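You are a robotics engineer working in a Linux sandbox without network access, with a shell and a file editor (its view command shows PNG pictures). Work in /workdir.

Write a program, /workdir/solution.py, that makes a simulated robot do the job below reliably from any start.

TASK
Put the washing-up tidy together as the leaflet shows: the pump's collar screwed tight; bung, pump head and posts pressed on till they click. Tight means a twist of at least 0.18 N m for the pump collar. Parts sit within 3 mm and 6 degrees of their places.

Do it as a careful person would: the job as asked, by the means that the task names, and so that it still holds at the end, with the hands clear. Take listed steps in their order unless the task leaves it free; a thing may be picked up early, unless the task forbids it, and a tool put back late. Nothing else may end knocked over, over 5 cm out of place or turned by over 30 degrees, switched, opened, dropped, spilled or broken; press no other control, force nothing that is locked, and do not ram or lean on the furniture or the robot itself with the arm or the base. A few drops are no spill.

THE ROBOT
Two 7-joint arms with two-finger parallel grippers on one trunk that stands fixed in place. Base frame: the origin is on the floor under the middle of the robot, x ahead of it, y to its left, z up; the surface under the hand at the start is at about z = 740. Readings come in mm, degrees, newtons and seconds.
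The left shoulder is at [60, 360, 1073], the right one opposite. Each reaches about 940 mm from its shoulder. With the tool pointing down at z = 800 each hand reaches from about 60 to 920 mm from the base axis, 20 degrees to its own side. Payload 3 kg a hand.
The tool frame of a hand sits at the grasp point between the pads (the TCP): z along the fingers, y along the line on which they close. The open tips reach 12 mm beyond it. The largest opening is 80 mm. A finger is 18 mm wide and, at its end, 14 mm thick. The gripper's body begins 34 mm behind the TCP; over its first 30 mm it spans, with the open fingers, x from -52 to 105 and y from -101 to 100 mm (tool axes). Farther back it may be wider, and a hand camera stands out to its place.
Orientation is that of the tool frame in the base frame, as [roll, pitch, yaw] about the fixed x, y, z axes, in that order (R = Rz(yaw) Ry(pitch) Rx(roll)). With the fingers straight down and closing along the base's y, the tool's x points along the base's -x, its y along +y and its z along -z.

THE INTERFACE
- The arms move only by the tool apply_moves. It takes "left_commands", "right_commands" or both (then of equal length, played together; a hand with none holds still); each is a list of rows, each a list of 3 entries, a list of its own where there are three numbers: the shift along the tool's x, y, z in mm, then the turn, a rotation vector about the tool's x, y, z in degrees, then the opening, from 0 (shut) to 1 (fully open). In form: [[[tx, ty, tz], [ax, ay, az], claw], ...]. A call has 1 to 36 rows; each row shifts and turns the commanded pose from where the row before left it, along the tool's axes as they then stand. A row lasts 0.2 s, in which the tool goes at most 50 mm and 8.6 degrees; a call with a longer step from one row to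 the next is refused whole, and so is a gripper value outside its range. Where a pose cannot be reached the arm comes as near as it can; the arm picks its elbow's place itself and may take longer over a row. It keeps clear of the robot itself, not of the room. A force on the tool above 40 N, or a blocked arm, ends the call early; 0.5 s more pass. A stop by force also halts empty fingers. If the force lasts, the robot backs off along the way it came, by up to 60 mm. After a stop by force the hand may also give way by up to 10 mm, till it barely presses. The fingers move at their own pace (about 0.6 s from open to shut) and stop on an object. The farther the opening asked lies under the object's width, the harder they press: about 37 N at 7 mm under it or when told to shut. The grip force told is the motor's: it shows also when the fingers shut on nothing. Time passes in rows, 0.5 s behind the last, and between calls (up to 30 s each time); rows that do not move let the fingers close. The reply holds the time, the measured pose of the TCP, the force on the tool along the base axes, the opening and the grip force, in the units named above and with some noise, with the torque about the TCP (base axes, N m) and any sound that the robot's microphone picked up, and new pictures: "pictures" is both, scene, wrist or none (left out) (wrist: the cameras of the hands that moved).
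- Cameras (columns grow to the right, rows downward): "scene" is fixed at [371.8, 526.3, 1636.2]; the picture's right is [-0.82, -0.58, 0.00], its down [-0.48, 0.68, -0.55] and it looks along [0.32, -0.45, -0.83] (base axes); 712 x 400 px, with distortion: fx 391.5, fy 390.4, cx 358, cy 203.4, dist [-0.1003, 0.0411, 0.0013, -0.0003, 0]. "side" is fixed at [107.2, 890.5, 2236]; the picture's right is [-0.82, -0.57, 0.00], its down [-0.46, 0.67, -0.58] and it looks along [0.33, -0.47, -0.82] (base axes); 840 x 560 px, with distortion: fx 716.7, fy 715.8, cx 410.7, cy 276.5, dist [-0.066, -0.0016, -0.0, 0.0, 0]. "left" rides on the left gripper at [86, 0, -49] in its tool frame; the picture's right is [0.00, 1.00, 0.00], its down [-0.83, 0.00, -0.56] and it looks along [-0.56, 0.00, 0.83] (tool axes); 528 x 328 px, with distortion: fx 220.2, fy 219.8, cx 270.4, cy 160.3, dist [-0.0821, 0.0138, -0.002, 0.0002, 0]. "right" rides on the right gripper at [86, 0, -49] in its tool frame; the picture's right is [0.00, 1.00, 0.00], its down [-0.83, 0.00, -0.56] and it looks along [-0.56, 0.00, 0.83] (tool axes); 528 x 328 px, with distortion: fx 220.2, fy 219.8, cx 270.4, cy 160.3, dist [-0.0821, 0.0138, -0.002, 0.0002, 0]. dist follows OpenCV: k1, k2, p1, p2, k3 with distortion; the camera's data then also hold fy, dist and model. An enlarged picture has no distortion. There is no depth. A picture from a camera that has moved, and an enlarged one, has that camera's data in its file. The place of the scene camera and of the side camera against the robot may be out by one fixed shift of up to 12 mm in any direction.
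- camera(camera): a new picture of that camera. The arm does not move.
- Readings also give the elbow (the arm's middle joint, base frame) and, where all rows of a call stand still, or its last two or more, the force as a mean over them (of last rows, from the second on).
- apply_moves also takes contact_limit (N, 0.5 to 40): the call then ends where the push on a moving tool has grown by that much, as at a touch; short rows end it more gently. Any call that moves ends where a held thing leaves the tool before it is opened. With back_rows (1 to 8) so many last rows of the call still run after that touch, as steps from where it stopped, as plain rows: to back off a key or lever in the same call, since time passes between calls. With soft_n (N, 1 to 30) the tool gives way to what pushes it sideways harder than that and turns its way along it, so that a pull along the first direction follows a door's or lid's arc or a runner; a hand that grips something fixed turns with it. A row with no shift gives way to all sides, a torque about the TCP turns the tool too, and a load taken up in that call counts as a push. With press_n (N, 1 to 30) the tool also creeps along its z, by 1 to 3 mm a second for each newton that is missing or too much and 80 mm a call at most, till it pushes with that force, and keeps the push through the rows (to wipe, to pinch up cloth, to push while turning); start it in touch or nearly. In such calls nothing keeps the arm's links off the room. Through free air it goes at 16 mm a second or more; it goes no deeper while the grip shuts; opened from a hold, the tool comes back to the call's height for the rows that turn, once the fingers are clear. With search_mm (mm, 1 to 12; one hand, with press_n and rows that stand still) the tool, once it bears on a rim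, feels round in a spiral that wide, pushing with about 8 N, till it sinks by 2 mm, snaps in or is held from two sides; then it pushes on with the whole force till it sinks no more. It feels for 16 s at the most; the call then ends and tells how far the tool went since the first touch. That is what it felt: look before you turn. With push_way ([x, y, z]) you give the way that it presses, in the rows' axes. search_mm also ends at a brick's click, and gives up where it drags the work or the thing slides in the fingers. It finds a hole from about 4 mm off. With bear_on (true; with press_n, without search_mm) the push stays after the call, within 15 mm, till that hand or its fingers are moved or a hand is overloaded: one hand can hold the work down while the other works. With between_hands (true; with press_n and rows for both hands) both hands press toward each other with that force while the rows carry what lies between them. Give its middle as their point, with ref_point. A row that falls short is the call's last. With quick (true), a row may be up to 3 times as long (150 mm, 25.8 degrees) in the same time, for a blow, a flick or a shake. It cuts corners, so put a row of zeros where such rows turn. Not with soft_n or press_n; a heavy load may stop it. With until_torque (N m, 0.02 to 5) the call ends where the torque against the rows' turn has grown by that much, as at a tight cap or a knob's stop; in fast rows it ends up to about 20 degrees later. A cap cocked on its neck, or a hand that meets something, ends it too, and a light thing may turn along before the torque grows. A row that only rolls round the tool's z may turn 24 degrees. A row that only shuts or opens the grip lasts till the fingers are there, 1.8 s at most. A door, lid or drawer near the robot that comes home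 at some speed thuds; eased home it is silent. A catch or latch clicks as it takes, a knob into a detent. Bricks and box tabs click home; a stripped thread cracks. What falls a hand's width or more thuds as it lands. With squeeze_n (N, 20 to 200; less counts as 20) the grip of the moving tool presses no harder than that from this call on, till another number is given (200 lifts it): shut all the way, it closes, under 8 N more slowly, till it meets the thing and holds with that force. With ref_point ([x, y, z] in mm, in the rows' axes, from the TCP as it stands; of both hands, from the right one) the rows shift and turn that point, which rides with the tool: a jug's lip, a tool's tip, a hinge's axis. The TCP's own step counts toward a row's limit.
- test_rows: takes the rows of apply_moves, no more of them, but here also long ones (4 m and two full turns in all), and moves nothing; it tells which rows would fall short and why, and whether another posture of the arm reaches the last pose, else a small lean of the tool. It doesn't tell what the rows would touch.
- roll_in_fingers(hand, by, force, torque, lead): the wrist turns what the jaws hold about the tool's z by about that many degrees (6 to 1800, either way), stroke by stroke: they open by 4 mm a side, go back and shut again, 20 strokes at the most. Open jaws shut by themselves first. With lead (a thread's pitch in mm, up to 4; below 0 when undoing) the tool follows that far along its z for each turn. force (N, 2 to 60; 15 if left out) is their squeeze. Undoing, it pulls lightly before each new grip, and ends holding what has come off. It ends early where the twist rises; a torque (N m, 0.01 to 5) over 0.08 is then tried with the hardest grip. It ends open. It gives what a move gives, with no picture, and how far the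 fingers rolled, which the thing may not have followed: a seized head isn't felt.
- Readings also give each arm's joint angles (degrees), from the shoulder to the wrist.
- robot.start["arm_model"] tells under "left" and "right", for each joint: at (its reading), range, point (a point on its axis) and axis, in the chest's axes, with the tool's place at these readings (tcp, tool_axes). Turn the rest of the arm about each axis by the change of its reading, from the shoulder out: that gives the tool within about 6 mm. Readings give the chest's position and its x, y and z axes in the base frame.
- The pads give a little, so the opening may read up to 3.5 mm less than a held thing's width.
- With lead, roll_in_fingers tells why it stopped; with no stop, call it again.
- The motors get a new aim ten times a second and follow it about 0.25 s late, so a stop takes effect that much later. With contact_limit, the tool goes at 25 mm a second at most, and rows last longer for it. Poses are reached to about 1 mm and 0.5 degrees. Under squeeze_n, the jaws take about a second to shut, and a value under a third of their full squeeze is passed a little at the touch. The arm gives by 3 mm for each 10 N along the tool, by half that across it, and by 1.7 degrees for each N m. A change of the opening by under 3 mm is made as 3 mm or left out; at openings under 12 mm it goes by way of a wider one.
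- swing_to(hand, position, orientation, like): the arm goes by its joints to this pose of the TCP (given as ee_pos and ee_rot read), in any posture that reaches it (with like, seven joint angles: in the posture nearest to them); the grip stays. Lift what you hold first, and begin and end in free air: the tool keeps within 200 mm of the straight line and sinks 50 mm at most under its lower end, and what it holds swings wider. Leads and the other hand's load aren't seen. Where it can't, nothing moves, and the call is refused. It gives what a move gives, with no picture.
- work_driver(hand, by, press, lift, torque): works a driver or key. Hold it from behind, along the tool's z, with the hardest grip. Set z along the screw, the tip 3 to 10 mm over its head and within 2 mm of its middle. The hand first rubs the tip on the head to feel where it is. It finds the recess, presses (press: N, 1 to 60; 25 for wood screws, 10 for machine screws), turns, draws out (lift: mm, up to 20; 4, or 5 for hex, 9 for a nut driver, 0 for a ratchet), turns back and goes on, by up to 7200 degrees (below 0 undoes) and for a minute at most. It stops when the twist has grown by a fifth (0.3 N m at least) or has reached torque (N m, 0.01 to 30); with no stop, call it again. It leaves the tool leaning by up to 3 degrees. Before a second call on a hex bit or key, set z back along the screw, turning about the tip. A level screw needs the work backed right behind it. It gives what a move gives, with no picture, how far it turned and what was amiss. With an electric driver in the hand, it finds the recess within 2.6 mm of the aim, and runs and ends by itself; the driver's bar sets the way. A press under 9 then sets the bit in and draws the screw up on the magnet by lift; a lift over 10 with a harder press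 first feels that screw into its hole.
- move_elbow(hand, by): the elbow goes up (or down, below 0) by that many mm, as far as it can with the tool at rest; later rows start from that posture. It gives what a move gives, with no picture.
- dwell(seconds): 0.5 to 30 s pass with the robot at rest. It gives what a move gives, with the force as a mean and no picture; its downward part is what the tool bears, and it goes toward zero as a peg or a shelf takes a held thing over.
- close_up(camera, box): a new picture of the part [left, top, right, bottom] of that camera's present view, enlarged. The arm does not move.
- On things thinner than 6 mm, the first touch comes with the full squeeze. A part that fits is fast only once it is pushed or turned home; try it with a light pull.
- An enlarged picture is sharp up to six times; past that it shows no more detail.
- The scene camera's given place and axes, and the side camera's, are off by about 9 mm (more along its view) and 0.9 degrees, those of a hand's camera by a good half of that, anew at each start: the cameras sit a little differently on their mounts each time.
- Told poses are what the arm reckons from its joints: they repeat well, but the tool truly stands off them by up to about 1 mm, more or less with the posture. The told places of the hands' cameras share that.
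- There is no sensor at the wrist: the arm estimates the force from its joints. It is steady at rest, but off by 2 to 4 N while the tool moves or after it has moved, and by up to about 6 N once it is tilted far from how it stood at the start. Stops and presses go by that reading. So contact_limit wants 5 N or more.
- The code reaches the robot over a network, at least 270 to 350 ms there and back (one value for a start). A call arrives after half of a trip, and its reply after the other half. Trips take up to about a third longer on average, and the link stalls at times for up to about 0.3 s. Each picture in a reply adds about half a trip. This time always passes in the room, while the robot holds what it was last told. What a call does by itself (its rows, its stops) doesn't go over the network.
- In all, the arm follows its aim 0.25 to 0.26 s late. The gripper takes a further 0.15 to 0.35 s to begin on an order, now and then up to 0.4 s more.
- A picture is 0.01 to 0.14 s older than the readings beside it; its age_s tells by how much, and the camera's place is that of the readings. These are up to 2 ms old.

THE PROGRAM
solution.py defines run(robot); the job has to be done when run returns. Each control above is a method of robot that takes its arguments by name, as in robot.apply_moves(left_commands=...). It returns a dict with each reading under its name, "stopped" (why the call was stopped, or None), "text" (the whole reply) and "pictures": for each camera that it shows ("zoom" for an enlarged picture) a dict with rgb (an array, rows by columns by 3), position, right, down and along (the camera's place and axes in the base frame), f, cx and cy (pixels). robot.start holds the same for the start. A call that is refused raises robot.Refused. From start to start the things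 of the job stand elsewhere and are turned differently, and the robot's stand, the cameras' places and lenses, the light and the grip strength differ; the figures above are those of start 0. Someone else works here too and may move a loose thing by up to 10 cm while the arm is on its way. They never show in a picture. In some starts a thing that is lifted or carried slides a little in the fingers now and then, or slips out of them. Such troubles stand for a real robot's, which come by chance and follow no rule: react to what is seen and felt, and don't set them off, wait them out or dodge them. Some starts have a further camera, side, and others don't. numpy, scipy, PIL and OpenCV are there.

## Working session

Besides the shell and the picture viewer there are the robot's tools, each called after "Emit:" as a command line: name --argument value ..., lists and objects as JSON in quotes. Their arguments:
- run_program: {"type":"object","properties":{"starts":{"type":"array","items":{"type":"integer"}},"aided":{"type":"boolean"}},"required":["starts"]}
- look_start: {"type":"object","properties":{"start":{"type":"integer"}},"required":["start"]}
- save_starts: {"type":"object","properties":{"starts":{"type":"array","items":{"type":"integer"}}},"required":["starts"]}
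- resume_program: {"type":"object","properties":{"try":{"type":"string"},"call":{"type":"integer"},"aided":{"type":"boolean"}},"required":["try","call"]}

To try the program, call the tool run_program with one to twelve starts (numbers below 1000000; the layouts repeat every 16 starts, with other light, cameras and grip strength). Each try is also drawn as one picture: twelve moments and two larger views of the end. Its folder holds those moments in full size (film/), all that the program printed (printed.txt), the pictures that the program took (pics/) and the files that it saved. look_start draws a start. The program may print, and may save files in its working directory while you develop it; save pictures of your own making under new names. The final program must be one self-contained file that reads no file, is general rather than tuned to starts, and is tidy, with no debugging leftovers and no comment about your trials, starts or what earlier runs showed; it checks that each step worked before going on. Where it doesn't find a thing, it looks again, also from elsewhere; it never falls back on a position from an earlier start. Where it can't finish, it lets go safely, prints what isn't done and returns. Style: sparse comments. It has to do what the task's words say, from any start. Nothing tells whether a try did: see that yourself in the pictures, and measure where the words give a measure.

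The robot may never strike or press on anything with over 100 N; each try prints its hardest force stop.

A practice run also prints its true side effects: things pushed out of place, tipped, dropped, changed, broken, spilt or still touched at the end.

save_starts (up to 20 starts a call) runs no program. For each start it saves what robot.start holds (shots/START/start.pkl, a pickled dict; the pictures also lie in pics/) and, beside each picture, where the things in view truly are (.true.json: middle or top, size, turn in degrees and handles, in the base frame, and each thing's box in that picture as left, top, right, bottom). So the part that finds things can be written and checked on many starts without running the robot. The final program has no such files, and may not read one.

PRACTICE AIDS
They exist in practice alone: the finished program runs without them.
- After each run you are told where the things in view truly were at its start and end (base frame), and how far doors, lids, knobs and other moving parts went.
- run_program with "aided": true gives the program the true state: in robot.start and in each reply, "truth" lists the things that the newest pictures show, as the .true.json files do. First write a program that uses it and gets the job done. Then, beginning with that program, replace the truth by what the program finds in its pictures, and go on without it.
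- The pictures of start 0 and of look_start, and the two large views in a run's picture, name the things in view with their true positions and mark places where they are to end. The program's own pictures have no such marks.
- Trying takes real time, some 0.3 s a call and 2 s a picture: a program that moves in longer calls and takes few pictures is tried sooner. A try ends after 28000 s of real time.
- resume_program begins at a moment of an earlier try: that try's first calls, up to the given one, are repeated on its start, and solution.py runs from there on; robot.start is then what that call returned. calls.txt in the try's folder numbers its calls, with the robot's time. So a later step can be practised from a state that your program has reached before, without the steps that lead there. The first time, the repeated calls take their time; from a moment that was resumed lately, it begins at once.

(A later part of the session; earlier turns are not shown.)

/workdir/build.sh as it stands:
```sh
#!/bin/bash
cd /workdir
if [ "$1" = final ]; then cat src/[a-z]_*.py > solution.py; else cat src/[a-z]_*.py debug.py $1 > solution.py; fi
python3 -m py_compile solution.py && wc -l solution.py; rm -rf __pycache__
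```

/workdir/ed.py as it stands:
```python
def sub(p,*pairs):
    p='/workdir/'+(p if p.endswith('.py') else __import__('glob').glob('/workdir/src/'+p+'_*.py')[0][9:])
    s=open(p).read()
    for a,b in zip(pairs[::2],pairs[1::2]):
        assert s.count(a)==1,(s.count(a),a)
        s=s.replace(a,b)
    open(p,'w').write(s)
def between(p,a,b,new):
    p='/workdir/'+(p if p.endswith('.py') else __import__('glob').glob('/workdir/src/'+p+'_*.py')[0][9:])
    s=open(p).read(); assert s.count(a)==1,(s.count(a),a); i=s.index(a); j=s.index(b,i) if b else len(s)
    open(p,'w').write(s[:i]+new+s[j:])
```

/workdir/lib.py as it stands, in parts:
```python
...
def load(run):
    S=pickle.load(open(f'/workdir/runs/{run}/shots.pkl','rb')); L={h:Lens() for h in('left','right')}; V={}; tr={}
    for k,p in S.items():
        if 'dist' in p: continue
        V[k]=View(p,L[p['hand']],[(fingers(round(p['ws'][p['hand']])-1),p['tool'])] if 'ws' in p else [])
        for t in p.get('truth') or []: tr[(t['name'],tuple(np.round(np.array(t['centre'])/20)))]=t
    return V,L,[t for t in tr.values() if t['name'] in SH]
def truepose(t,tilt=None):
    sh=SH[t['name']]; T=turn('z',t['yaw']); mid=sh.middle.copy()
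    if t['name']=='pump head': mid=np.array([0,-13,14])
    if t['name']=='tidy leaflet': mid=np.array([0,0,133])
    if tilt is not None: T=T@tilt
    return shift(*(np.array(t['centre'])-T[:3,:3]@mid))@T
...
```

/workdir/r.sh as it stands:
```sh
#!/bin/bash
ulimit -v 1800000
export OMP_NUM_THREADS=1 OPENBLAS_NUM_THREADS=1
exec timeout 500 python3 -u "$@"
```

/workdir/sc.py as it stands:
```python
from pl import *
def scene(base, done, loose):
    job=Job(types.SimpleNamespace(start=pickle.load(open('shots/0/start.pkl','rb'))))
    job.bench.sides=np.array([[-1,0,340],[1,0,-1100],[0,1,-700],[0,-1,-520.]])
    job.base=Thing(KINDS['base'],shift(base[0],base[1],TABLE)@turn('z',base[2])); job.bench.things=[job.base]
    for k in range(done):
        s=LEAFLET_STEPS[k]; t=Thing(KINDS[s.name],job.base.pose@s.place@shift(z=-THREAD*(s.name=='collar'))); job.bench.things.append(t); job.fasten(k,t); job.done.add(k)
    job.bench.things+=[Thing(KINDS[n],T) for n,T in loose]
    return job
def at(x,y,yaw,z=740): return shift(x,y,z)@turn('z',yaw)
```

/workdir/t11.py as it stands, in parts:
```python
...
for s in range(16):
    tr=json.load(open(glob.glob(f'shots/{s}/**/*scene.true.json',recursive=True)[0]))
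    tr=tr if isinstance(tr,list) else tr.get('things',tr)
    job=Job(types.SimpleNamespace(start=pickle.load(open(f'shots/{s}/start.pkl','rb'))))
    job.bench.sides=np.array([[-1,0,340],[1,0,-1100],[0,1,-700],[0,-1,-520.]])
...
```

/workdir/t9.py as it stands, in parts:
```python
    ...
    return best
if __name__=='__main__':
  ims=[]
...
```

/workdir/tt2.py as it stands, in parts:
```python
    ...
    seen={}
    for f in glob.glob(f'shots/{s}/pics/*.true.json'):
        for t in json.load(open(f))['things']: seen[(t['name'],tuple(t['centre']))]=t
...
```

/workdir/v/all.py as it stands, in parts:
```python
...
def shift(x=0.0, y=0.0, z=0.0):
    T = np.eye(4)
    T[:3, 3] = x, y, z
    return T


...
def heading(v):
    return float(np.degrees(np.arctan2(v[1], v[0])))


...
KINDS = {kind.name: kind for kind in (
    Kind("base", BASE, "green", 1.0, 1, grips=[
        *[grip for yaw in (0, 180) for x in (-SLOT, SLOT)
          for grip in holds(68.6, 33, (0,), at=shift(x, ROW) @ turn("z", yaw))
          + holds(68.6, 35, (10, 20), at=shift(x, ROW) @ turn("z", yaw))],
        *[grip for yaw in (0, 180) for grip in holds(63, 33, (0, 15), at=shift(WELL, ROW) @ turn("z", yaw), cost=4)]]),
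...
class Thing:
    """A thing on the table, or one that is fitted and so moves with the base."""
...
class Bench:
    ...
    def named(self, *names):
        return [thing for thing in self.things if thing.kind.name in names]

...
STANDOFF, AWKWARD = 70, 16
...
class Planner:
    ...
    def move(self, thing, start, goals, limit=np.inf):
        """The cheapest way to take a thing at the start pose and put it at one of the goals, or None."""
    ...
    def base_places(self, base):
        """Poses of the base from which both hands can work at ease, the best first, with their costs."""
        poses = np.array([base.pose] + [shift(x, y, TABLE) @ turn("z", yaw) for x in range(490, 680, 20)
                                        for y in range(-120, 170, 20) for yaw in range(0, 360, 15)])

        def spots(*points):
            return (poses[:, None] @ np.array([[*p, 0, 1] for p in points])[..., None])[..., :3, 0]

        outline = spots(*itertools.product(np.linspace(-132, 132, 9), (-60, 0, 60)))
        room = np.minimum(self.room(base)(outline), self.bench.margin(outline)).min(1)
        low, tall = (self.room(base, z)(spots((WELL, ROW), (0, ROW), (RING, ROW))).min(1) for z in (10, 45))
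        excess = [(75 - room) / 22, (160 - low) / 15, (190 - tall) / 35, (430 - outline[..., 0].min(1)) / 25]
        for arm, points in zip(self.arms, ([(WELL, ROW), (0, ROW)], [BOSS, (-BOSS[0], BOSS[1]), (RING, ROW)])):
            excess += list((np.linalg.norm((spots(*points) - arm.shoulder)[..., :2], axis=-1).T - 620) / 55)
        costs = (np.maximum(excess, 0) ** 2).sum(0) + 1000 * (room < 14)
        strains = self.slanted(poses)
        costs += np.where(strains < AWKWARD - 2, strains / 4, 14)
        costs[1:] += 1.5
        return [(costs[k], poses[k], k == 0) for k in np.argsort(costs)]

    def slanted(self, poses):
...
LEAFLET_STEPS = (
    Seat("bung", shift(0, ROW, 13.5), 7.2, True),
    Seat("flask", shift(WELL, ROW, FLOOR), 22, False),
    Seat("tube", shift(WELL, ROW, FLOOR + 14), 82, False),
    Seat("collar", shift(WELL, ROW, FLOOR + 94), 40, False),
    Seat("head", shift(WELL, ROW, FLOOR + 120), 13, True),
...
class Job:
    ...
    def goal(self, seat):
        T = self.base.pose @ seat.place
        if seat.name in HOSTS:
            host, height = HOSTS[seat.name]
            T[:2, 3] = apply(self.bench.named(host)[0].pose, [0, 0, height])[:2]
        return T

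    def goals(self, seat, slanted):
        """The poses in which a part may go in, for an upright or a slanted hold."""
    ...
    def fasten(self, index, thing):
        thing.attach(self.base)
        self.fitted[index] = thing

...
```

```bash
cd /workdir && cat > t16.py <<'E'
from sc import *
import json,sys
def layout(s):
    tr=json.load(open(glob.glob(f'shots/{s}/**/*scene.true.json',recursive=True)[0]))
    tr=tr if isinstance(tr,list) else tr.get('things',tr)
    for f in glob.glob(f'shots/{s}/pics/*.true.json'):
        o=json.load(open(f)); o=o if isinstance(o,list) else o.get('things',o)
        tr+=[t for t in o if not any(u['name']==t['name'] and np.linalg.norm(np.subtract(u['centre'],t['centre']))<5 for u in tr)]
    job=Job(types.SimpleNamespace(start=pickle.load(open(f'shots/{s}/start.pkl','rb'))))
    job.bench.sides=np.array([[-1,0,340],[1,0,-1100],[0,1,-700],[0,-1,-520.]])
    job.bench.things=[Thing(KINDS[NM[t['name']]],truepose(t)) for t in tr if t['name'] in NM]
    job.base=job.bench.named('base')[0]
    return job
def place(job):
    for n,(c,T,stays) in enumerate(job.planner.base_places(job.base)[:60]):
        if stays or job.planner.move(job.base,job.base.pose,[T],25): return T
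def simulate(job,T):
    job.base.pose=T; out=[]
    for k,seat in enumerate(LEAFLET_STEPS):
        loose=[t for t in job.bench.named(seat.name) if t.base is None]
        if not loose: out.append(seat.name[:3]+' ?'); continue
        plans=[(t,job.planner.move(t,t.pose,job.goals(seat,False))) for t in loose]
        t,m=min(plans,key=lambda p:p[1].cost if p[1] else 1e3)
        out.append('%s %s'%(seat.name[:3],'%4.1f%s'%(m.cost,m.arm.name[0]) if m else '  -- '))
        t.pose=m.put if m else job.goal(seat)
        if seat.name=='collar': t.pose=shift(z=-9)@t.pose
        job.fasten(k,t)
    return ' '.join(out)
if __name__=='__main__':
    for s in map(int,sys.argv[1:]):
        job=layout(s); T=place(job); print('%2d'%s,'%4.0f %4.0f %4.0f'%(*T[:2,3],heading(T[:,0])),simulate(job,T))
E
(./r.sh t16.py 0 1 2 3 4 5 6 7 > o1.txt &  ./r.sh t16.py 8 9 10 11 12 13 14 15 > o2.txt; wait); cat o1.txt o2.txt
```

```text
 0  490 -100  -90 bun  2.9l fla  5.4l tub  2.0l col  0.8l hea  0.2l div  7.2r div 18.9r cup  1.2r pos  2.2r pos  2.2r bar  1.7r
 1  550   40  -30 bun  0.3l fla 19.3l tub  1.2l col  0.8l hea  3.1l div  5.9r div 14.5r cup  0.0r pos  2.5r pos  1.8r bar  1.5l
 2  490  160  -75 bun  3.0l fla  2.5l tub  1.4l col  1.4l hea  0.1l div  8.1r div 18.2r cup  0.0r pos  9.2r pos  1.8r bar  2.8l
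 3  550  -40  -60 bun  0.2l fla 31.9l tub  2.0l col  0.8l hea  1.3l div  5.5r div 14.4r cup  0.8r pos  2.6r pos  2.7r bar  1.6r
 4  590  160  180 bun  3.4l fla 10.2l tub  1.2l col  0.9l hea  0.2l div  9.0r div 18.3r cup  1.0l pos  3.2r pos  2.3r bar  2.1l
 5  590  160  180 bun  0.1l fla  5.8l tub  1.2l col  0.8l hea  3.3l div  9.0r div 17.6r cup  0.4l pos  3.2r pos  2.3r bar  2.8r
 6  490  140   90 bun  0.6l fla 11.0l tub  1.2l col  0.8l hea  0.7l div 16.4l div 25.4l cup  1.5l pos  1.8r pos  7.1r bar  2.4r
 7  530   80  -60 bun  0.7l fla  3.2l tub  1.3l col  1.0l hea  0.7l div  5.6r div 15.0r cup  0.3l pos  4.5r pos  1.8r bar  2.4r
 8  490   20   90 bun  0.3l fla  5.8l tub  1.2l col  1.1l hea  3.0l div 10.1r div 14.4r cup  0.4r pos  1.8r pos  2.4r bar  3.1r
 9  590  160  180 bun  4.6l fla  6.1l tub  1.2l col  0.8l hea  0.0l div  7.8l div 18.5r cup  0.5l pos  3.2r pos  2.3r bar  1.6l
10  590  140  180 bun  2.3l fla 14.1l tub  2.0l col  0.9l hea  3.0l div  8.6r div 18.4r cup  0.3l pos  3.4r pos  3.4r bar  2.2r
11  490  100   90 bun  4.4l fla  7.0l tub  2.0l col  0.8l hea  0.6l div   --  div 18.7r cup  0.4l pos  2.2r pos  5.5r bar  1.8r
12  530  120    0 bun  0.4l fla  2.6l tub  1.3l col  0.9l hea  3.6l div  5.4l div 20.1l cup  3.6l pos  3.4r pos  3.8r bar  2.2l
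13  490  100   90 bun  0.7l fla  6.9l tub  2.0l col  0.8l hea  0.6l div  9.6r div 19.1r cup 12.9l pos  3.1r pos  6.4r bar  2.1r
14  550  -20    0 bun  0.1l fla  2.0l tub  1.2l col  1.1l hea  5.2l div  7.4r div 14.5r cup  0.0r pos  1.8r pos  1.8r bar  2.9r
15  490  120   90 bun  2.3l fla  1.7l tub  1.2l col  0.8l hea  0.7l div  7.7l div 23.6r cup  0.5l pos  1.8r pos  6.0r bar  2.7r
```

```bash
cd /workdir && cp -r src src_6 && cat > e7.py <<'E'
from ed import *
sub('f','''        costs += np.where(strains < AWKWARD - 2, strains / 4, 14)
''','''        costs += np.where(strains < AWKWARD - 2, strains / 4, 14)
        # With the flask at the right and the base on the left, the pump is in the right hand's way to the slots.
        costs += 12 * (poses[:, 1, 0] > 0.8) * (poses[:, 1, 3] > 30)
''')
E
python3 e7.py; (./r.sh t16.py 0 1 2 3 4 5 6 7 > o1.txt &  ./r.sh t16.py 8 9 10 11 12 13 14 15 > o2.txt; wait); cat o1.txt o2.txt
```

```text
 0  490 -100  -90 bun  2.9l fla  5.4l tub  2.0l col  0.8l hea  0.2l div  7.2r div 18.9r cup  1.2r pos  2.2r pos  2.2r bar  1.7r
 1  550   40  -30 bun  0.3l fla 19.3l tub  1.2l col  0.8l hea  3.1l div  5.9r div 14.5r cup  0.0r pos  2.5r pos  1.8r bar  1.5l
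 2  490  160  -75 bun  3.0l fla  2.5l tub  1.4l col  1.4l hea  0.1l div  8.1r div 18.2r cup  0.0r pos  9.2r pos  1.8r bar  2.8l
 3  550  -40  -60 bun  0.2l fla 31.9l tub  2.0l col  0.8l hea  1.3l div  5.5r div 14.4r cup  0.8r pos  2.6r pos  2.7r bar  1.6r
 4  590  160  180 bun  3.4l fla 10.2l tub  1.2l col  0.9l hea  0.2l div  9.0r div 18.3r cup  1.0l pos  3.2r pos  2.3r bar  2.1l
 5  590  160  180 bun  0.1l fla  5.8l tub  1.2l col  0.8l hea  3.3l div  9.0r div 17.6r cup  0.4l pos  3.2r pos  2.3r bar  2.8r
 6  510  140  -75 bun  0.6l fla 11.8l tub  1.3l col  0.9l hea  0.1l div  7.5r div 17.6r cup  0.0r pos  8.0r pos  1.8r bar  2.5r
 7  530   80  -60 bun  0.7l fla  3.2l tub  1.3l col  1.0l hea  0.7l div  5.6r div 15.0r cup  0.3l pos  4.5r pos  1.8r bar  2.4r
 8  490   20   90 bun  0.3l fla  5.8l tub  1.2l col  1.1l hea  3.0l div 10.1r div 14.4r cup  0.4r pos  1.8r pos  2.4r bar  3.1r
 9  590  160  180 bun  4.6l fla  6.1l tub  1.2l col  0.8l hea  0.0l div  7.8l div 18.5r cup  0.5l pos  3.2r pos  2.3r bar  1.6l
10  590  140  180 bun  2.3l fla 14.1l tub  2.0l col  0.9l hea  3.0l div  8.6r div 18.4r cup  0.3l pos  3.4r pos  3.4r bar  2.2r
11  490  100  -75 bun  4.1l fla  7.2l tub  2.0l col  0.9l hea  0.2l div  6.6r div 17.3r cup  0.0r pos  5.8r pos  2.2r bar  1.8r
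12  530  120    0 bun  0.4l fla  2.6l tub  1.3l col  0.9l hea  3.6l div  5.4l div 20.1l cup  3.6l pos  3.4r pos  3.8r bar  2.2l
13  510  120  -75 bun  0.8l fla  7.4l tub  2.0l col  0.9l hea  0.1l div  7.0r div 17.4r cup 10.9r pos  7.8r pos  3.1r bar  2.3r
14  550  -20    0 bun  0.1l fla  2.0l tub  1.2l col  1.1l hea  5.2l div  7.4r div 14.5r cup  0.0r pos  1.8r pos  1.8r bar  2.9r
15  490  120  -75 bun  2.6l fla  2.4l tub  1.3l col  1.0l hea  0.2l div  6.7r div 17.5r cup  0.0r pos  6.4r pos  1.8r bar  2.8r
```

```bash
cd /workdir && ./build.sh final && cp solution.py final_059.py && awk 'length>120' solution.py; diff final_057.py final_059.py
```

```text
2270 solution.py
1492a1493,1494
>         # With the flask at the right and the base on the left, the pump is in the right hand's way to the slots.
>         costs += 12 * (poses[:, 1, 0] > 0.8) * (poses[:, 1, 3] > 30)
```

Emit:
run_program --starts '[253,254,255,262,267]'

```text
start 253: the program ran to its end; ended at 1066 s after 528 calls; force stops 0; side effects: none; picture: runs/059_start253/film.png
truly, at the start (base frame, mm): tidy base middle [722.0, 75.0, 758.0], turned 97.0 degrees; square soap flask middle [885.0, 255.0, 788.0], turned 62.0 degrees; pump tube middle [841.0, 355.0, 809.0], turned -90.0 degrees; sponge divider middle [743.0, -237.0, 777.0], turned -84.0 degrees; sponge divider middle [752.0, -316.0, 777.0], turned -84.0 degrees; brush holder middle [846.0, -8.0, 779.0], turned 23.0 degrees; bamboo bar middle [669.0, -164.0, 755.0], turned -14.0 degrees; pump collar middle [713.0, 464.0, 754.0], turned -113.0 degrees; pump head middle [708.0, 349.0, 759.0], turned -115.0 degrees; drain bung middle [773.0, 375.0, 753.0], turned -154.0 degrees; rail post middle [860.0,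 -294.0, 827.0], turned -84.0 degrees; rail post middle [866.0, -349.0, 827.0], turned -84.0 degrees; rail insert middle [762.0, -275.0, 749.0], turned -84.0 degrees
truly, at the end (base frame, mm): tidy base middle [509.0, 120.0, 758.0], turned -75.0 degrees; square soap flask middle [475.0, 202.0, 801.0], turned -76.0 degrees; pump tube middle [475.0, 203.0, 827.0], turned 141.0 degrees; sponge divider middle [492.0, 141.0, 785.0], turned -75.0 degrees; sponge divider middle [504.0, 94.0, 785.0], turned -75.0 degrees; brush holder middle [521.0, 32.0, 792.0], turned 120.0 degrees; bamboo bar middle [550.0, 130.0, 908.0], turned 105.0 degrees; pump collar middle [475.0, 202.0, 847.0], turned 138.0 degrees; pump head middle [462.0, 199.0, 887.0], turned -75.0 degrees; drain bung middle [498.0, 117.0, 767.0], turned 29.0 degrees; rail post middle [577.0, 30.0, 836.0], turned -29.0 degrees; rail post middle [523.0, 233.0, 836.0], turned 15.0 degrees; pump insert middle [766.0, 405.0, 785.0], turned -90.0 degrees; rail insert middle [763.0, -275.0, 749.0], turned -84.0 degrees
Trying again: the divider slipped out of the fingers
Trying again: the divider has to be taken another way
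The tidy is assembled.

start 254: the program ran to its end; ended at 1061 s after 523 calls; force stops 0; side effects: none; picture: runs/059_start254/film.png
truly, at the start (base frame, mm): tidy base middle [623.0, -3.0, 758.0], turned 0.0 degrees; square soap flask middle [526.0, 179.0, 788.0], turned 1.0 degrees; pump tube middle [734.0, 321.0, 809.0], turned -79.0 degrees; sponge divider middle [609.0, -301.0, 777.0], turned -78.0 degrees; sponge divider middle [625.0, -379.0, 777.0], turned -78.0 degrees; brush holder middle [671.0, -228.0, 784.0], turned -96.0 degrees; bamboo bar middle [536.0, -356.0, 758.0], turned -78.0 degrees; pump collar middle [611.0, 409.0, 754.0], turned -79.0 degrees; pump head middle [673.0, 411.0, 759.0], turned -88.0 degrees; drain bung middle [647.0, 338.0, 753.0], turned -17.0 degrees; rail post middle [731.0, -347.0, 827.0], turned -78.0 degrees; rail post middle [742.0, -401.0, 827.0], turned -78.0 degrees; rail insert middle [631.0, -337.0, 749.0], turned -78.0 degrees; pump insert middle [651.0, 356.0, 785.0], turned -79.0 degrees; tidy leaflet middle [915.0, -175.0, 873.0], turned -90.0 degrees
truly, at the end (base frame, mm): tidy base middle [531.0, -19.0, 758.0], turned 0.0 degrees; square soap flask middle [443.0, -31.0, 801.0], turned -91.0 degrees; pump tube middle [443.0, -31.0, 827.0], turned -131.0 degrees; sponge divider middle [506.0, -31.0, 785.0], turned 0.0 degrees; sponge divider middle [556.0, -31.0, 785.0], turned 179.0 degrees; brush holder middle [619.0, -31.0, 792.0], turned -89.0 degrees; bamboo bar middle [532.0, 23.0, 908.0], turned 180.0 degrees; pump collar middle [443.0, -31.0, 847.0], turned -84.0 degrees; pump head middle [442.0, -44.0, 887.0], turned -3.0 degrees; drain bung middle [531.0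, -31.0, 767.0], turned -135.0 degrees; rail post middle [426.0, 24.0, 836.0], turned -1.0 degrees; rail post middle [636.0, 22.0, 836.0], turned -1.0 degrees; pump insert middle [651.0, 356.0, 785.0], turned -79.0 degrees; rail insert middle [631.0, -337.0, 749.0], turned -78.0 degrees
Trying again: the bar slipped out of the fingers
The tidy is assembled.

start 255: the program ran to its end; ended at 984 s after 497 calls; force stops 0; side effects: none; picture: runs/059_start255/film.png
truly, at the start (base frame, mm): tidy base middle [596.0, 146.0, 758.0], turned -71.0 degrees; square soap flask middle [742.0, 485.0, 793.0], turned -101.0 degrees; pump tube middle [727.0, 386.0, 809.0], turned -101.0 degrees; sponge divider middle [609.0, -203.0, 777.0], turned -100.0 degrees; sponge divider middle [596.0, -282.0, 777.0], turned -100.0 degrees; brush holder middle [677.0, -54.0, 779.0], turned -86.0 degrees; bamboo bar middle [521.0, -229.0, 758.0], turned -100.0 degrees; pump collar middle [677.0, 499.0, 754.0], turned -152.0 degrees; pump head middle [610.0, 455.0, 759.0], turned -101.0 degrees; drain bung middle [627.0, 412.0, 754.0], turned -170.0 degrees; rail post middle [706.0, -291.0, 827.0], turned -100.0 degrees; rail post middle [697.0, -345.0, 827.0], turned -100.0 degrees; rail insert middle [617.0, -245.0, 749.0], turned -100.0 degrees; pump insert middle [663.0, 450.0, 785.0], turned -101.0 degrees; tidy leaflet middle [915.0, -75.0, 873.0], turned -90.0 degrees
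truly, at the end (base frame, mm): tidy base middle [488.0, 120.0, 758.0], turned -75.0 degrees; square soap flask middle [454.0, 202.0, 801.0], turned -76.0 degrees; pump tube middle [454.0, 202.0, 827.0], turned 163.0 degrees; sponge divider middle [471.0, 142.0, 785.0], turned -75.0 degrees; sponge divider middle [483.0, 93.0, 785.0], turned 105.0 degrees; brush holder middle [499.0, 33.0, 792.0], turned -64.0 degrees; bamboo bar middle [528.0, 132.0, 908.0], turned -75.0 degrees; pump collar middle [454.0, 202.0, 847.0], turned 79.0 degrees; pump head middle [442.0, 199.0, 887.0], turned -75.0 degrees; drain bung middle [477.0, 117.0, 767.0], turned 16.0 degrees; rail post middle [502.0, 232.0, 836.0], turned -32.0 degrees; rail post middle [556.0, 29.0, 836.0], turned -91.0 degrees; pump insert middle [663.0, 449.0, 785.0], turned -102.0 degrees; rail insert middle [617.0, -245.0, 749.0], turned -100.0 degrees
The tidy is assembled.

start 262: the program ran to its end; ended at 1074 s after 543 calls; force stops 0; side effects: none; picture: runs/059_start262/film.png
truly, at the start (base frame, mm): tidy base middle [658.0, 206.0, 758.0], turned 52.0 degrees; square soap flask middle [918.0, 288.0, 788.0], turned -100.0 degrees; pump tube middle [799.0, 471.0, 809.0], turned -80.0 degrees; sponge divider middle [654.0, -160.0, 777.0], turned -81.0 degrees; sponge divider middle [667.0, -239.0, 777.0], turned -81.0 degrees; brush holder middle [703.0, -98.0, 784.0], turned -167.0 degrees; bamboo bar middle [579.0, -213.0, 758.0], turned -81.0 degrees; pump collar middle [715.0, 550.0, 754.0], turned -157.0 degrees; pump head middle [665.0, 492.0, 759.0], turned -80.0 degrees; drain bung middle [727.0, 459.0, 754.0], turned -12.0 degrees; rail post middle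 [774.0, -211.0, 827.0], turned -81.0 degrees; rail post middle [783.0, -266.0, 827.0], turned -81.0 degrees; rail insert middle [675.0, -197.0, 749.0], turned -81.0 degrees; tidy leaflet middle [971.0, -23.0, 873.0], turned -89.0 degrees; pump insert middle [716.0, 507.0, 785.0], turned -80.0 degrees
truly, at the end (base frame, mm): tidy base middle [490.0, 141.0, 758.0], turned -75.0 degrees; square soap flask middle [455.0, 223.0, 801.0], turned 104.0 degrees; pump tube middle [455.0, 222.0, 827.0], turned -90.0 degrees; sponge divider middle [472.0, 163.0, 785.0], turned -75.0 degrees; sponge divider middle [484.0, 114.0, 785.0], turned 105.0 degrees; brush holder middle [502.0, 53.0, 792.0], turned -145.0 degrees; bamboo bar middle [531.0, 152.0, 908.0], turned -75.0 degrees; pump collar middle [455.0, 223.0, 847.0], turned -177.0 degrees; pump head middle [443.0, 219.0, 887.0], turned -74.0 degrees; drain bung middle [479.0, 138.0, 767.0], turned 30.0 degrees; rail post middle [558.0, 50.0, 836.0], turned -74.0 degrees; rail post middle [504.0, 253.0, 836.0], turned -74.0 degrees; pump insert middle [716.0, 507.0, 785.0], turned -80.0 degrees
Trying again: the flask slipped out of the fingers
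Trying again: the divider slipped out of the fingers
The tidy is assembled.

start 267: the program ran to its end; ended at 1170 s after 567 calls; force stops 0; side effects: none; picture: runs/059_start267/film.png
truly, at the start (base frame, mm): tidy base middle [685.0, 154.0, 758.0], turned 147.0 degrees; square soap flask middle [887.0, 204.0, 788.0], turned -151.0 degrees; pump tube middle [825.0, 400.0, 809.0], turned -90.0 degrees; sponge divider middle [694.0, -163.0, 777.0], turned -79.0 degrees; sponge divider middle [709.0, -241.0, 777.0], turned -79.0 degrees; brush holder middle [676.0, -50.0, 779.0], turned 161.0 degrees; bamboo bar middle [621.0, -217.0, 758.0], turned -79.0 degrees; pump collar middle [707.0, 509.0, 754.0], turned -113.0 degrees; pump head middle [697.0, 445.0, 759.0], turned -90.0 degrees; drain bung middle [801.0, 446.0, 754.0], turned -90.0 degrees; rail post middle [815.0, -210.0, 827.0], turned -79.0 degrees; rail post middle [826.0, -264.0, 827.0], turned -79.0 degrees; rail insert middle [716.0, -199.0, 749.0], turned -79.0 degrees; pump insert middle [750.0, 450.0, 785.0], turned -90.0 degrees
truly, at the end (base frame, mm): tidy base middle [510.0, 100.0, 758.0], turned -90.0 degrees; square soap flask middle [498.0, 188.0, 801.0], turned 88.0 degrees; pump tube middle [498.0, 189.0, 827.0], turned 139.0 degrees; sponge divider middle [498.0, 125.0, 785.0], turned -90.0 degrees; sponge divider middle [497.0, 76.0, 785.0], turned 90.0 degrees; brush holder middle [498.0, 12.0, 792.0], turned -71.0 degrees; bamboo bar middle [552.0, 100.0, 908.0], turned -90.0 degrees; pump collar middle [498.0, 188.0, 847.0], turned -163.0 degrees; pump head middle [485.0, 189.0, 887.0], turned -90.0 degrees; drain bung middle [498.0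, 100.0, 767.0], turned 45.0 degrees; rail post middle [552.0, 205.0, 836.0], turned -56.0 degrees; rail post middle [551.0, -5.0, 836.0], turned -89.0 degrees; pump insert middle [750.0, 450.0, 785.0], turned -90.0 degrees
Trying again: the bung slipped out of the fingers
Trying again: the bung was not where it had been seen
Trying again: the bung slipped out of the fingers
Trying again: the post slipped out of the fingers
Trying again: the bar slipped out of the fingers
The tidy is assembled.
```

Emit:
run_program --starts '[256,257,258,259,260]'

```text
start 256: the program ran to its end; ended at 1071 s after 530 calls; force stops 0; side effects: none; picture: runs/060_start256/film.png
truly, at the start (base frame, mm): tidy base middle [735.0, 61.0, 758.0], turned -176.0 degrees; square soap flask middle [853.0, 253.0, 788.0], turned -67.0 degrees; pump tube middle [826.0, 386.0, 809.0], turned -100.0 degrees; sponge divider middle [730.0, -200.0, 777.0], turned -98.0 degrees; sponge divider middle [718.0, -279.0, 777.0], turned -98.0 degrees; brush holder middle [822.0, -193.0, 784.0], turned -98.0 degrees; bamboo bar middle [725.0, -43.0, 746.0], turned 2.0 degrees; pump collar middle [731.0, 508.0, 754.0], turned 165.0 degrees; pump head middle [708.0, 452.0, 759.0], turned -100.0 degrees; drain bung middle [772.0, 405.0, 754.0], turned -176.0 degrees; rail post middle [828.0, -285.0, 827.0], turned -98.0 degrees; rail post middle [820.0, -340.0, 827.0], turned -98.0 degrees; rail insert middle [739.0, -242.0, 749.0], turned -98.0 degrees; pump insert middle [761.0, 448.0, 785.0], turned -100.0 degrees
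truly, at the end (base frame, mm): tidy base middle [489.0, -99.0, 758.0], turned -90.0 degrees; square soap flask middle [477.0, -11.0, 801.0], turned 179.0 degrees; pump tube middle [477.0, -11.0, 827.0], turned 134.0 degrees; sponge divider middle [478.0, -73.0, 785.0], turned -90.0 degrees; sponge divider middle [478.0, -124.0, 785.0], turned 90.0 degrees; brush holder middle [477.0, -187.0, 792.0], turned -31.0 degrees; bamboo bar middle [532.0, -98.0, 908.0], turned 90.0 degrees; pump collar middle [477.0, -11.0, 847.0], turned 86.0 degrees; pump head middle [464.0, -11.0, 887.0], turned -89.0 degrees; drain bung middle [477.0, -99.0, 767.0], turned -46.0 degrees; rail post middle [531.0, -204.0, 836.0], turned -16.0 degrees; rail post middle [531.0, 6.0, 836.0], turned -91.0 degrees; pump insert middle [761.0, 448.0, 785.0], turned -100.0 degrees; rail insert middle [739.0, -242.0, 749.0], turned -98.0 degrees
Trying again: the collar was not found
The tidy is assembled.

start 257: the program ran to its end; ended at 1067 s after 528 calls; force stops 0; side effects: none; picture: runs/060_start257/film.png
truly, at the start (base frame, mm): tidy base middle [710.0, 35.0, 758.0], turned 81.0 degrees; square soap flask middle [937.0, 161.0, 788.0], turned -164.0 degrees; pump tube middle [770.0, 352.0, 809.0], turned -94.0 degrees; sponge divider middle [684.0, -230.0, 777.0], turned -82.0 degrees; sponge divider middle [696.0, -309.0, 777.0], turned -82.0 degrees; brush holder middle [771.0, -197.0, 784.0], turned -82.0 degrees; bamboo bar middle [496.0, -129.0, 751.0], turned -30.0 degrees; pump collar middle [674.0, 470.0, 754.0], turned -94.0 degrees; pump head middle [645.0, 373.0, 759.0], turned -180.0 degrees; drain bung middle [694.0, 348.0, 754.0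], turned 68.0 degrees; rail post middle [803.0, -284.0, 827.0], turned -82.0 degrees; rail post middle [811.0, -338.0, 827.0], turned -82.0 degrees; pump insert middle [699.0, 408.0, 785.0], turned -94.0 degrees; rail insert middle [705.0, -267.0, 749.0], turned -82.0 degrees
truly, at the end (base frame, mm): tidy base middle [550.0, 39.0, 758.0], turned -30.0 degrees; square soap flask middle [468.0, 73.0, 801.0], turned 149.0 degrees; pump tube middle [468.0, 73.0, 827.0], turned -136.0 degrees; sponge divider middle [523.0, 41.0, 785.0], turned -30.0 degrees; sponge divider middle [566.0, 16.0, 785.0], turned 150.0 degrees; brush holder middle [620.0, -16.0, 792.0], turned -119.0 degrees; bamboo bar middle [571.0, 75.0, 908.0], turned -30.0 degrees; pump collar middle [468.0, 73.0, 847.0], turned 161.0 degrees; pump head middle [462.0, 62.0, 887.0], turned -30.0 degrees; drain bung middle [544.0, 28.0, 767.0], turned 79.0 degrees; rail post middle [481.0, 128.0, 836.0], turned -1.0 degrees; rail post middle [662.0, 22.0, 836.0], turned -30.0 degrees; pump insert middle [699.0, 408.0, 785.0], turned -94.0 degrees; rail insert middle [705.0, -267.0, 749.0], turned -82.0 degrees
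Trying again: the collar slipped out of the fingers
The tidy is assembled.

start 258: the program ran to its end; ended at 1049 s after 522 calls; force stops 0; side effects: none; picture: runs/060_start258/film.png
truly, at the start (base frame, mm): tidy base middle [660.0, 104.0, 758.0], turned 144.0 degrees; square soap flask middle [665.0, 293.0, 788.0], turned -114.0 degrees; pump tube middle [725.0, 450.0, 809.0], turned -90.0 degrees; sponge divider middle [637.0, -155.0, 777.0], turned -98.0 degrees; sponge divider middle [627.0, -234.0, 777.0], turned -98.0 degrees; brush holder middle [729.0, -147.0, 784.0], turned -98.0 degrees; bamboo bar middle [551.0, -183.0, 758.0], turned -98.0 degrees; pump collar middle [684.0, 501.0, 754.0], turned 117.0 degrees; pump head middle [611.0, 483.0, 759.0], turned -95.0 degrees; drain bung middle [628.0, 454.0, 754.0], turned 19.0 degrees; rail post middle [737.0, -239.0, 827.0], turned -98.0 degrees; rail post middle [730.0, -293.0, 827.0], turned -98.0 degrees; rail insert middle [647.0, -196.0, 749.0], turned -98.0 degrees; pump insert middle [650.0, 500.0, 785.0], turned -90.0 degrees
truly, at the end (base frame, mm): tidy base middle [490.0, 161.0, 758.0], turned -75.0 degrees; square soap flask middle [455.0, 243.0, 801.0], turned -166.0 degrees; pump tube middle [455.0, 243.0, 827.0], turned -159.0 degrees; sponge divider middle [472.0, 182.0, 785.0], turned -75.0 degrees; sponge divider middle [485.0, 134.0, 785.0], turned 105.0 degrees; brush holder middle [501.0, 73.0, 792.0], turned 15.0 degrees; bamboo bar middle [531.0, 171.0, 908.0], turned -75.0 degrees; pump collar middle [455.0, 243.0, 847.0], turned 84.0 degrees; pump head middle [443.0, 239.0, 887.0], turned -74.0 degrees; drain bung middle [478.0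, 158.0, 767.0], turned 6.0 degrees; rail post middle [503.0, 273.0, 836.0], turned -150.0 degrees; rail post middle [558.0, 70.0, 836.0], turned 45.0 degrees; pump insert middle [656.0, 503.0, 785.0], turned -89.0 degrees
Trying again: the bung has to be taken another way
Trying again: the hand missed the bung
The tidy is assembled.

start 259: the program ran to its end; ended at 1297 s after 626 calls; force stops 0; side effects: none; picture: runs/060_start259/film.png
truly, at the start (base frame, mm): tidy base middle [700.0, 2.0, 758.0], turned -131.0 degrees; square soap flask middle [948.0, 182.0, 788.0], turned -121.0 degrees; pump tube middle [820.0, 247.0, 809.0], turned -96.0 degrees; sponge divider middle [747.0, -355.0, 777.0], turned -96.0 degrees; sponge divider middle [739.0, -435.0, 777.0], turned -96.0 degrees; brush holder middle [838.0, -344.0, 784.0], turned -96.0 degrees; bamboo bar middle [572.0, -297.0, 752.0], turned -5.0 degrees; pump collar middle [728.0, 368.0, 754.0], turned -96.0 degrees; pump head middle [803.0, 352.0, 759.0], turned 125.0 degrees; drain bung middle [753.0, 242.0, 754.0], turned 41.0 degrees; rail post middle [850.0, -436.0, 827.0], turned -96.0 degrees; rail post middle [844.0, -490.0, 827.0], turned -96.0 degrees; pump insert middle [751.0, 305.0, 785.0], turned -96.0 degrees
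truly, at the end (base frame, mm): tidy base middle [551.0, -39.0, 758.0], turned -60.0 degrees; square soap flask middle [497.0, 32.0, 801.0], turned 119.0 degrees; pump tube middle [497.0, 32.0, 827.0], turned -133.0 degrees; sponge divider middle [529.0, -23.0, 785.0], turned -60.0 degrees; sponge divider middle [553.0, -66.0, 785.0], turned 120.0 degrees; brush holder middle [583.0, -121.0, 792.0], turned 31.0 degrees; bamboo bar middle [587.0, -17.0, 908.0], turned 120.0 degrees; pump collar middle [497.0, 32.0, 847.0], turned 155.0 degrees; pump head middle [486.0, 26.0, 887.0], turned -60.0 degrees; drain bung middle [541.0, -45.0, 767.0], turned 45.0 degrees; rail post middle [536.0, 73.0, 836.0], turned -58.0 degrees; rail post middle [640.0, -109.0, 836.0], turned -46.0 degrees; rail insert middle [758.0, -397.0, 749.0], turned -95.0 degrees; pump insert middle [751.0, 305.0, 785.0], turned -96.0 degrees
Trying again: the flask has to be taken another way
Trying again: the flask has to be taken another way
Trying again: the divider slipped out of the fingers
Trying again: the divider has to be taken another way
The tidy is assembled.

start 260: the program ran to its end; ended at 1064 s after 518 calls; force stops 0; side effects: none; picture: runs/060_start260/film.png
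truly, at the start (base frame, mm): tidy base middle [605.0, 200.0, 758.0], turned 52.0 degrees; square soap flask middle [891.0, 578.0, 788.0], turned 57.0 degrees; pump tube middle [721.0, 454.0, 809.0], turned -88.0 degrees; sponge divider middle [615.0, -104.0, 777.0], turned -90.0 degrees; sponge divider middle [616.0, -184.0, 777.0], turned -90.0 degrees; brush holder middle [705.0, -84.0, 784.0], turned -90.0 degrees; bamboo bar middle [560.0, -30.0, 755.0], turned -154.0 degrees; pump collar middle [612.0, 560.0, 754.0], turned -88.0 degrees; pump head middle [591.0, 494.0, 759.0], turned -88.0 degrees; drain bung middle [696.0, 495.0, 754.0], turned -1.0 degrees; rail post middle [726.0, -173.0, 827.0], turned -90.0 degrees; rail post middle [726.0, -228.0, 827.0], turned -90.0 degrees; rail insert middle [631.0, -144.0, 749.0], turned -90.0 degrees; tidy leaflet middle [925.0, -16.0, 873.0], turned -90.0 degrees; red tape gun middle [454.0, 1019.0, 769.0], turned 10.0 degrees
truly, at the end (base frame, mm): tidy base middle [591.0, 161.0, 758.0], turned 180.0 degrees; square soap flask middle [679.0, 172.0, 801.0], turned -1.0 degrees; pump tube middle [679.0, 173.0, 827.0], turned -53.0 degrees; sponge divider middle [616.0, 174.0, 785.0], turned 180.0 degrees; sponge divider middle [566.0, 174.0, 785.0], turned 0.0 degrees; brush holder middle [503.0, 173.0, 792.0], turned -173.0 degrees; bamboo bar middle [590.0, 118.0, 908.0], turned 0.0 degrees; pump collar middle [679.0, 172.0, 847.0], turned 133.0 degrees; pump head middle [679.0, 185.0, 887.0], turned -180.0 degrees; drain bung middle [591.0, 173.0, 767.0], turned 88.0 degrees; rail post middle [486.0, 120.0, 836.0], turned 6.0 degrees; rail post middle [696.0, 119.0, 836.0], turned -69.0 degrees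; pump insert middle [644.0, 501.0, 785.0], turned -88.0 degrees
Trying again: the hand missed the flask
The tidy is assembled.
```

```bash
cd /workdir && cat > t17.py <<'E'
import numpy as np, cv2, glob
# base, flask, tube, div, div, cup, bar, collar, head, bung, post, post : x y z yaw
R={253:"509 120 758 -75;475 202 801 -76;475 203 827 0;492 141 785 -75;504 94 785 -75;521 32 792 0;550 130 908 105;475 202 847 0;462 199 887 -75;498 117 767 0;577 30 836 0;523 233 836 0",
254:"531 -19 758 0;443 -31 801 -91;443 -31 827 0;506 -31 785 0;556 -31 785 179;619 -31 792 0;532 23 908 180;443 -31 847 0;442 -44 887 -3;531 -31 767 0;426 24 836 0;636 22 836 0",
255:"488 120 758 -75;454 202 801 -76;454 202 827 0;471 142 785 -75;483 93 785 105;499 33 792 0;528 132 908 -75;454 202 847 0;442 199 887 -75;477 117 767 0;502 232 836 0;556 29 836 0",
262:"490 141 758 -75;455 223 801 104;455 222 827 0;472 163 785 -75;484 114 785 105;502 53 792 0;531 152 908 -75;455 223 847 0;443 219 887 -74;479 138 767 0;558 50 836 0;504 253 836 0",
267:"510 100 758 -90;498 188 801 88;498 189 827 0;498 125 785 -90;497 76 785 90;498 12 792 0;552 100 908 -90;498 188 847 0;485 189 887 -90;498 100 767 0;552 205 836 0;551 -5 836 0",
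256:"489 -99 758 -90;477 -11 801 179;477 -11 827 0;478 -73 785 -90;478 -124 785 90;477 -187 792 0;532 -98 908 90;477 -11 847 0;464 -11 887 -89;477 -99 767 0;531 -204 836 0;531 6 836 0",
257:"550 39 758 -30;468 73 801 149;468 73 827 0;523 41 785 -30;566 16 785 150;620 -16 792 0;571 75 908 -30;468 73 847 0;462 62 887 -30;544 28 767 0;481 128 836 0;662 22 836 0",
258:"490 161 758 -75;455 243 801 -166;455 243 827 0;472 182 785 -75;485 134 785 105;501 73 792 0;531 171 908 -75;455 243 847 0;443 239 887 -74;478 158 767 0;503 273 836 0;558 70 836 0",
259:"551 -39 758 -60;497 32 801 119;497 32 827 0;529 -23 785 -60;553 -66 785 120;583 -121 792 0;587 -17 908 120;497 32 847 0;486 26 887 -60;541 -45 767 0;536 73 836 0;640 -109 836 0",
260:"591 161 758 180;679 172 801 -1;679 173 827 0;616 174 785 180;566 174 785 0;503 173 792 0;590 118 908 0;679 172 847 0;679 185 887 -180;591 173 767 0;486 120 836 0;696 119 836 0"}
W=[(-88,-12,801,90),(-88,-12,827,0),(25,-12,785,180),(25,-12,785,180),(88,-12,792,0),(0,42,908,180),(-88,-12,847,0),(-88,-25,887,360),(0,-12,767,0),(105,42,836,0),(105,42,836,0)]
for s,t in R.items():
    a=np.array([list(map(float,r.split())) for r in t.split(';')]); b=a[0]; c,n=np.cos(np.radians(b[3])),np.sin(np.radians(b[3])); d=[];y=[]
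    for k,(p,w) in enumerate(zip(a[1:],W)):
        q=p[:2]-b[:2]; x=np.array([c*q[0]+n*q[1],-n*q[0]+c*q[1],p[2]])
        if k in(2,3,9,10): x[0]=abs(x[0])
        d.append(np.linalg.norm(x-w[:3]))
        if w[3]: y.append(abs((p[3]-b[3]+w[3]/2)%w[3]-w[3]/2))
    print(s,'worst mm %.1f, worst deg %.0f'%(max(d),max(y)))
ims=[]
for s in R:
    d=glob.glob(f'runs/0[56][09]_start{s}')[0]
    p=sorted(glob.glob(d+'/pics/*_zoom.png'),key=lambda p:int(p.split('/')[-1].split('_')[0]))[-1]
    im=cv2.resize(cv2.imread(p)[::-1,::-1],(400,248)); cv2.putText(im,str(s),(4,18),0,.6,(0,255,255),2); ims.append(im)
ims+=[ims[0]*0]*2
cv2.imwrite('v/a.png',np.vstack([np.hstack(ims[i:i+4]) for i in (0,4,8)]))
E
python3 t17.py; cmp solution.py runs/060_start260/solution.py && echo same; grep -n -i "start [0-9]\|trial\|debug\|truth" solution.py | head
```

```text
253 worst mm 1.3, worst deg 1
254 worst mm 1.0, worst deg 3
255 worst mm 1.4, worst deg 1
262 worst mm 1.1, worst deg 1
267 worst mm 1.4, worst deg 2
256 worst mm 1.4, worst deg 1
257 worst mm 1.0, worst deg 1
258 worst mm 1.0, worst deg 1
259 worst mm 1.6, worst deg 1
260 worst mm 1.4, worst deg 1
same
```

View /workdir/v/a.png

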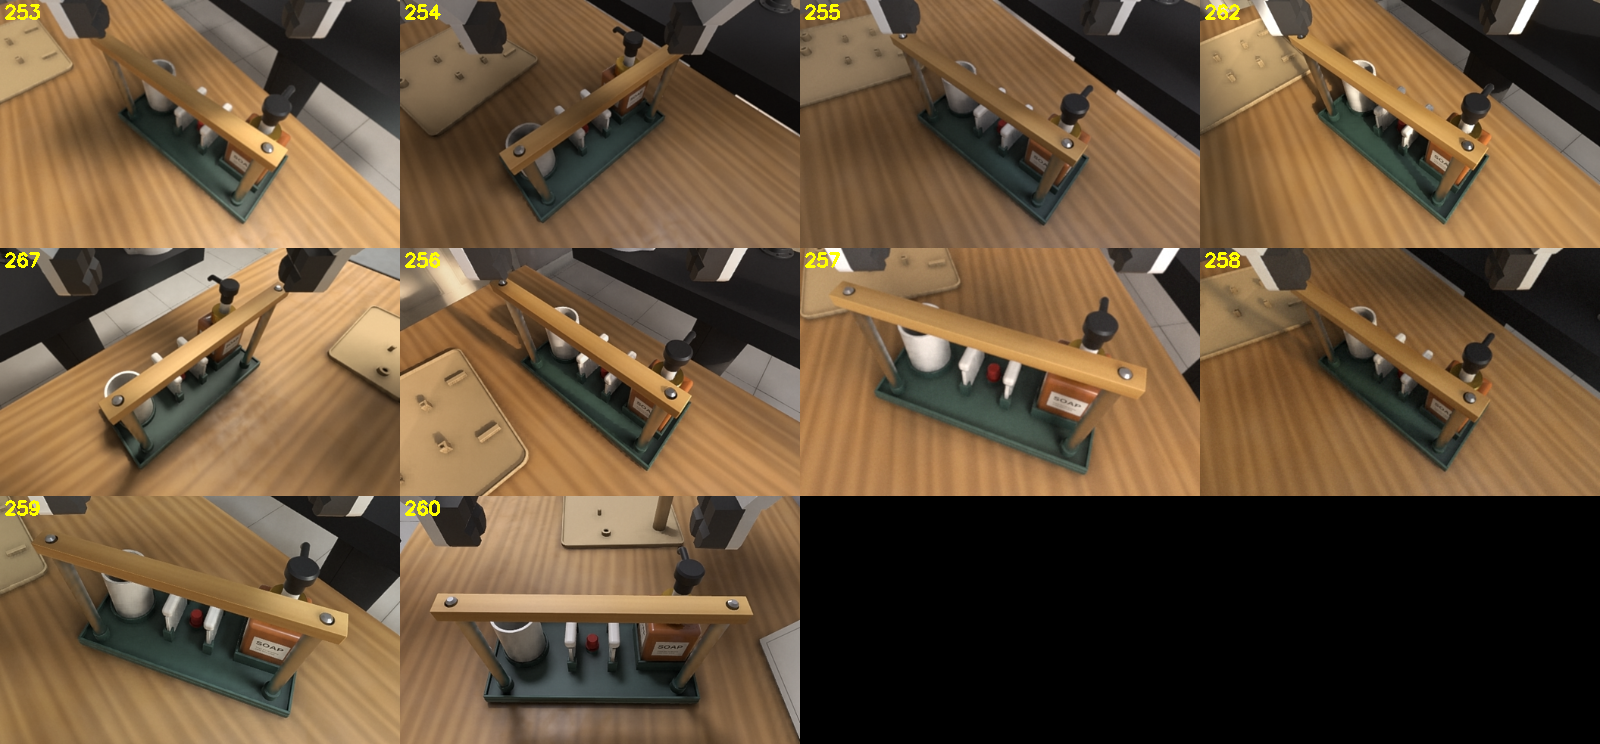

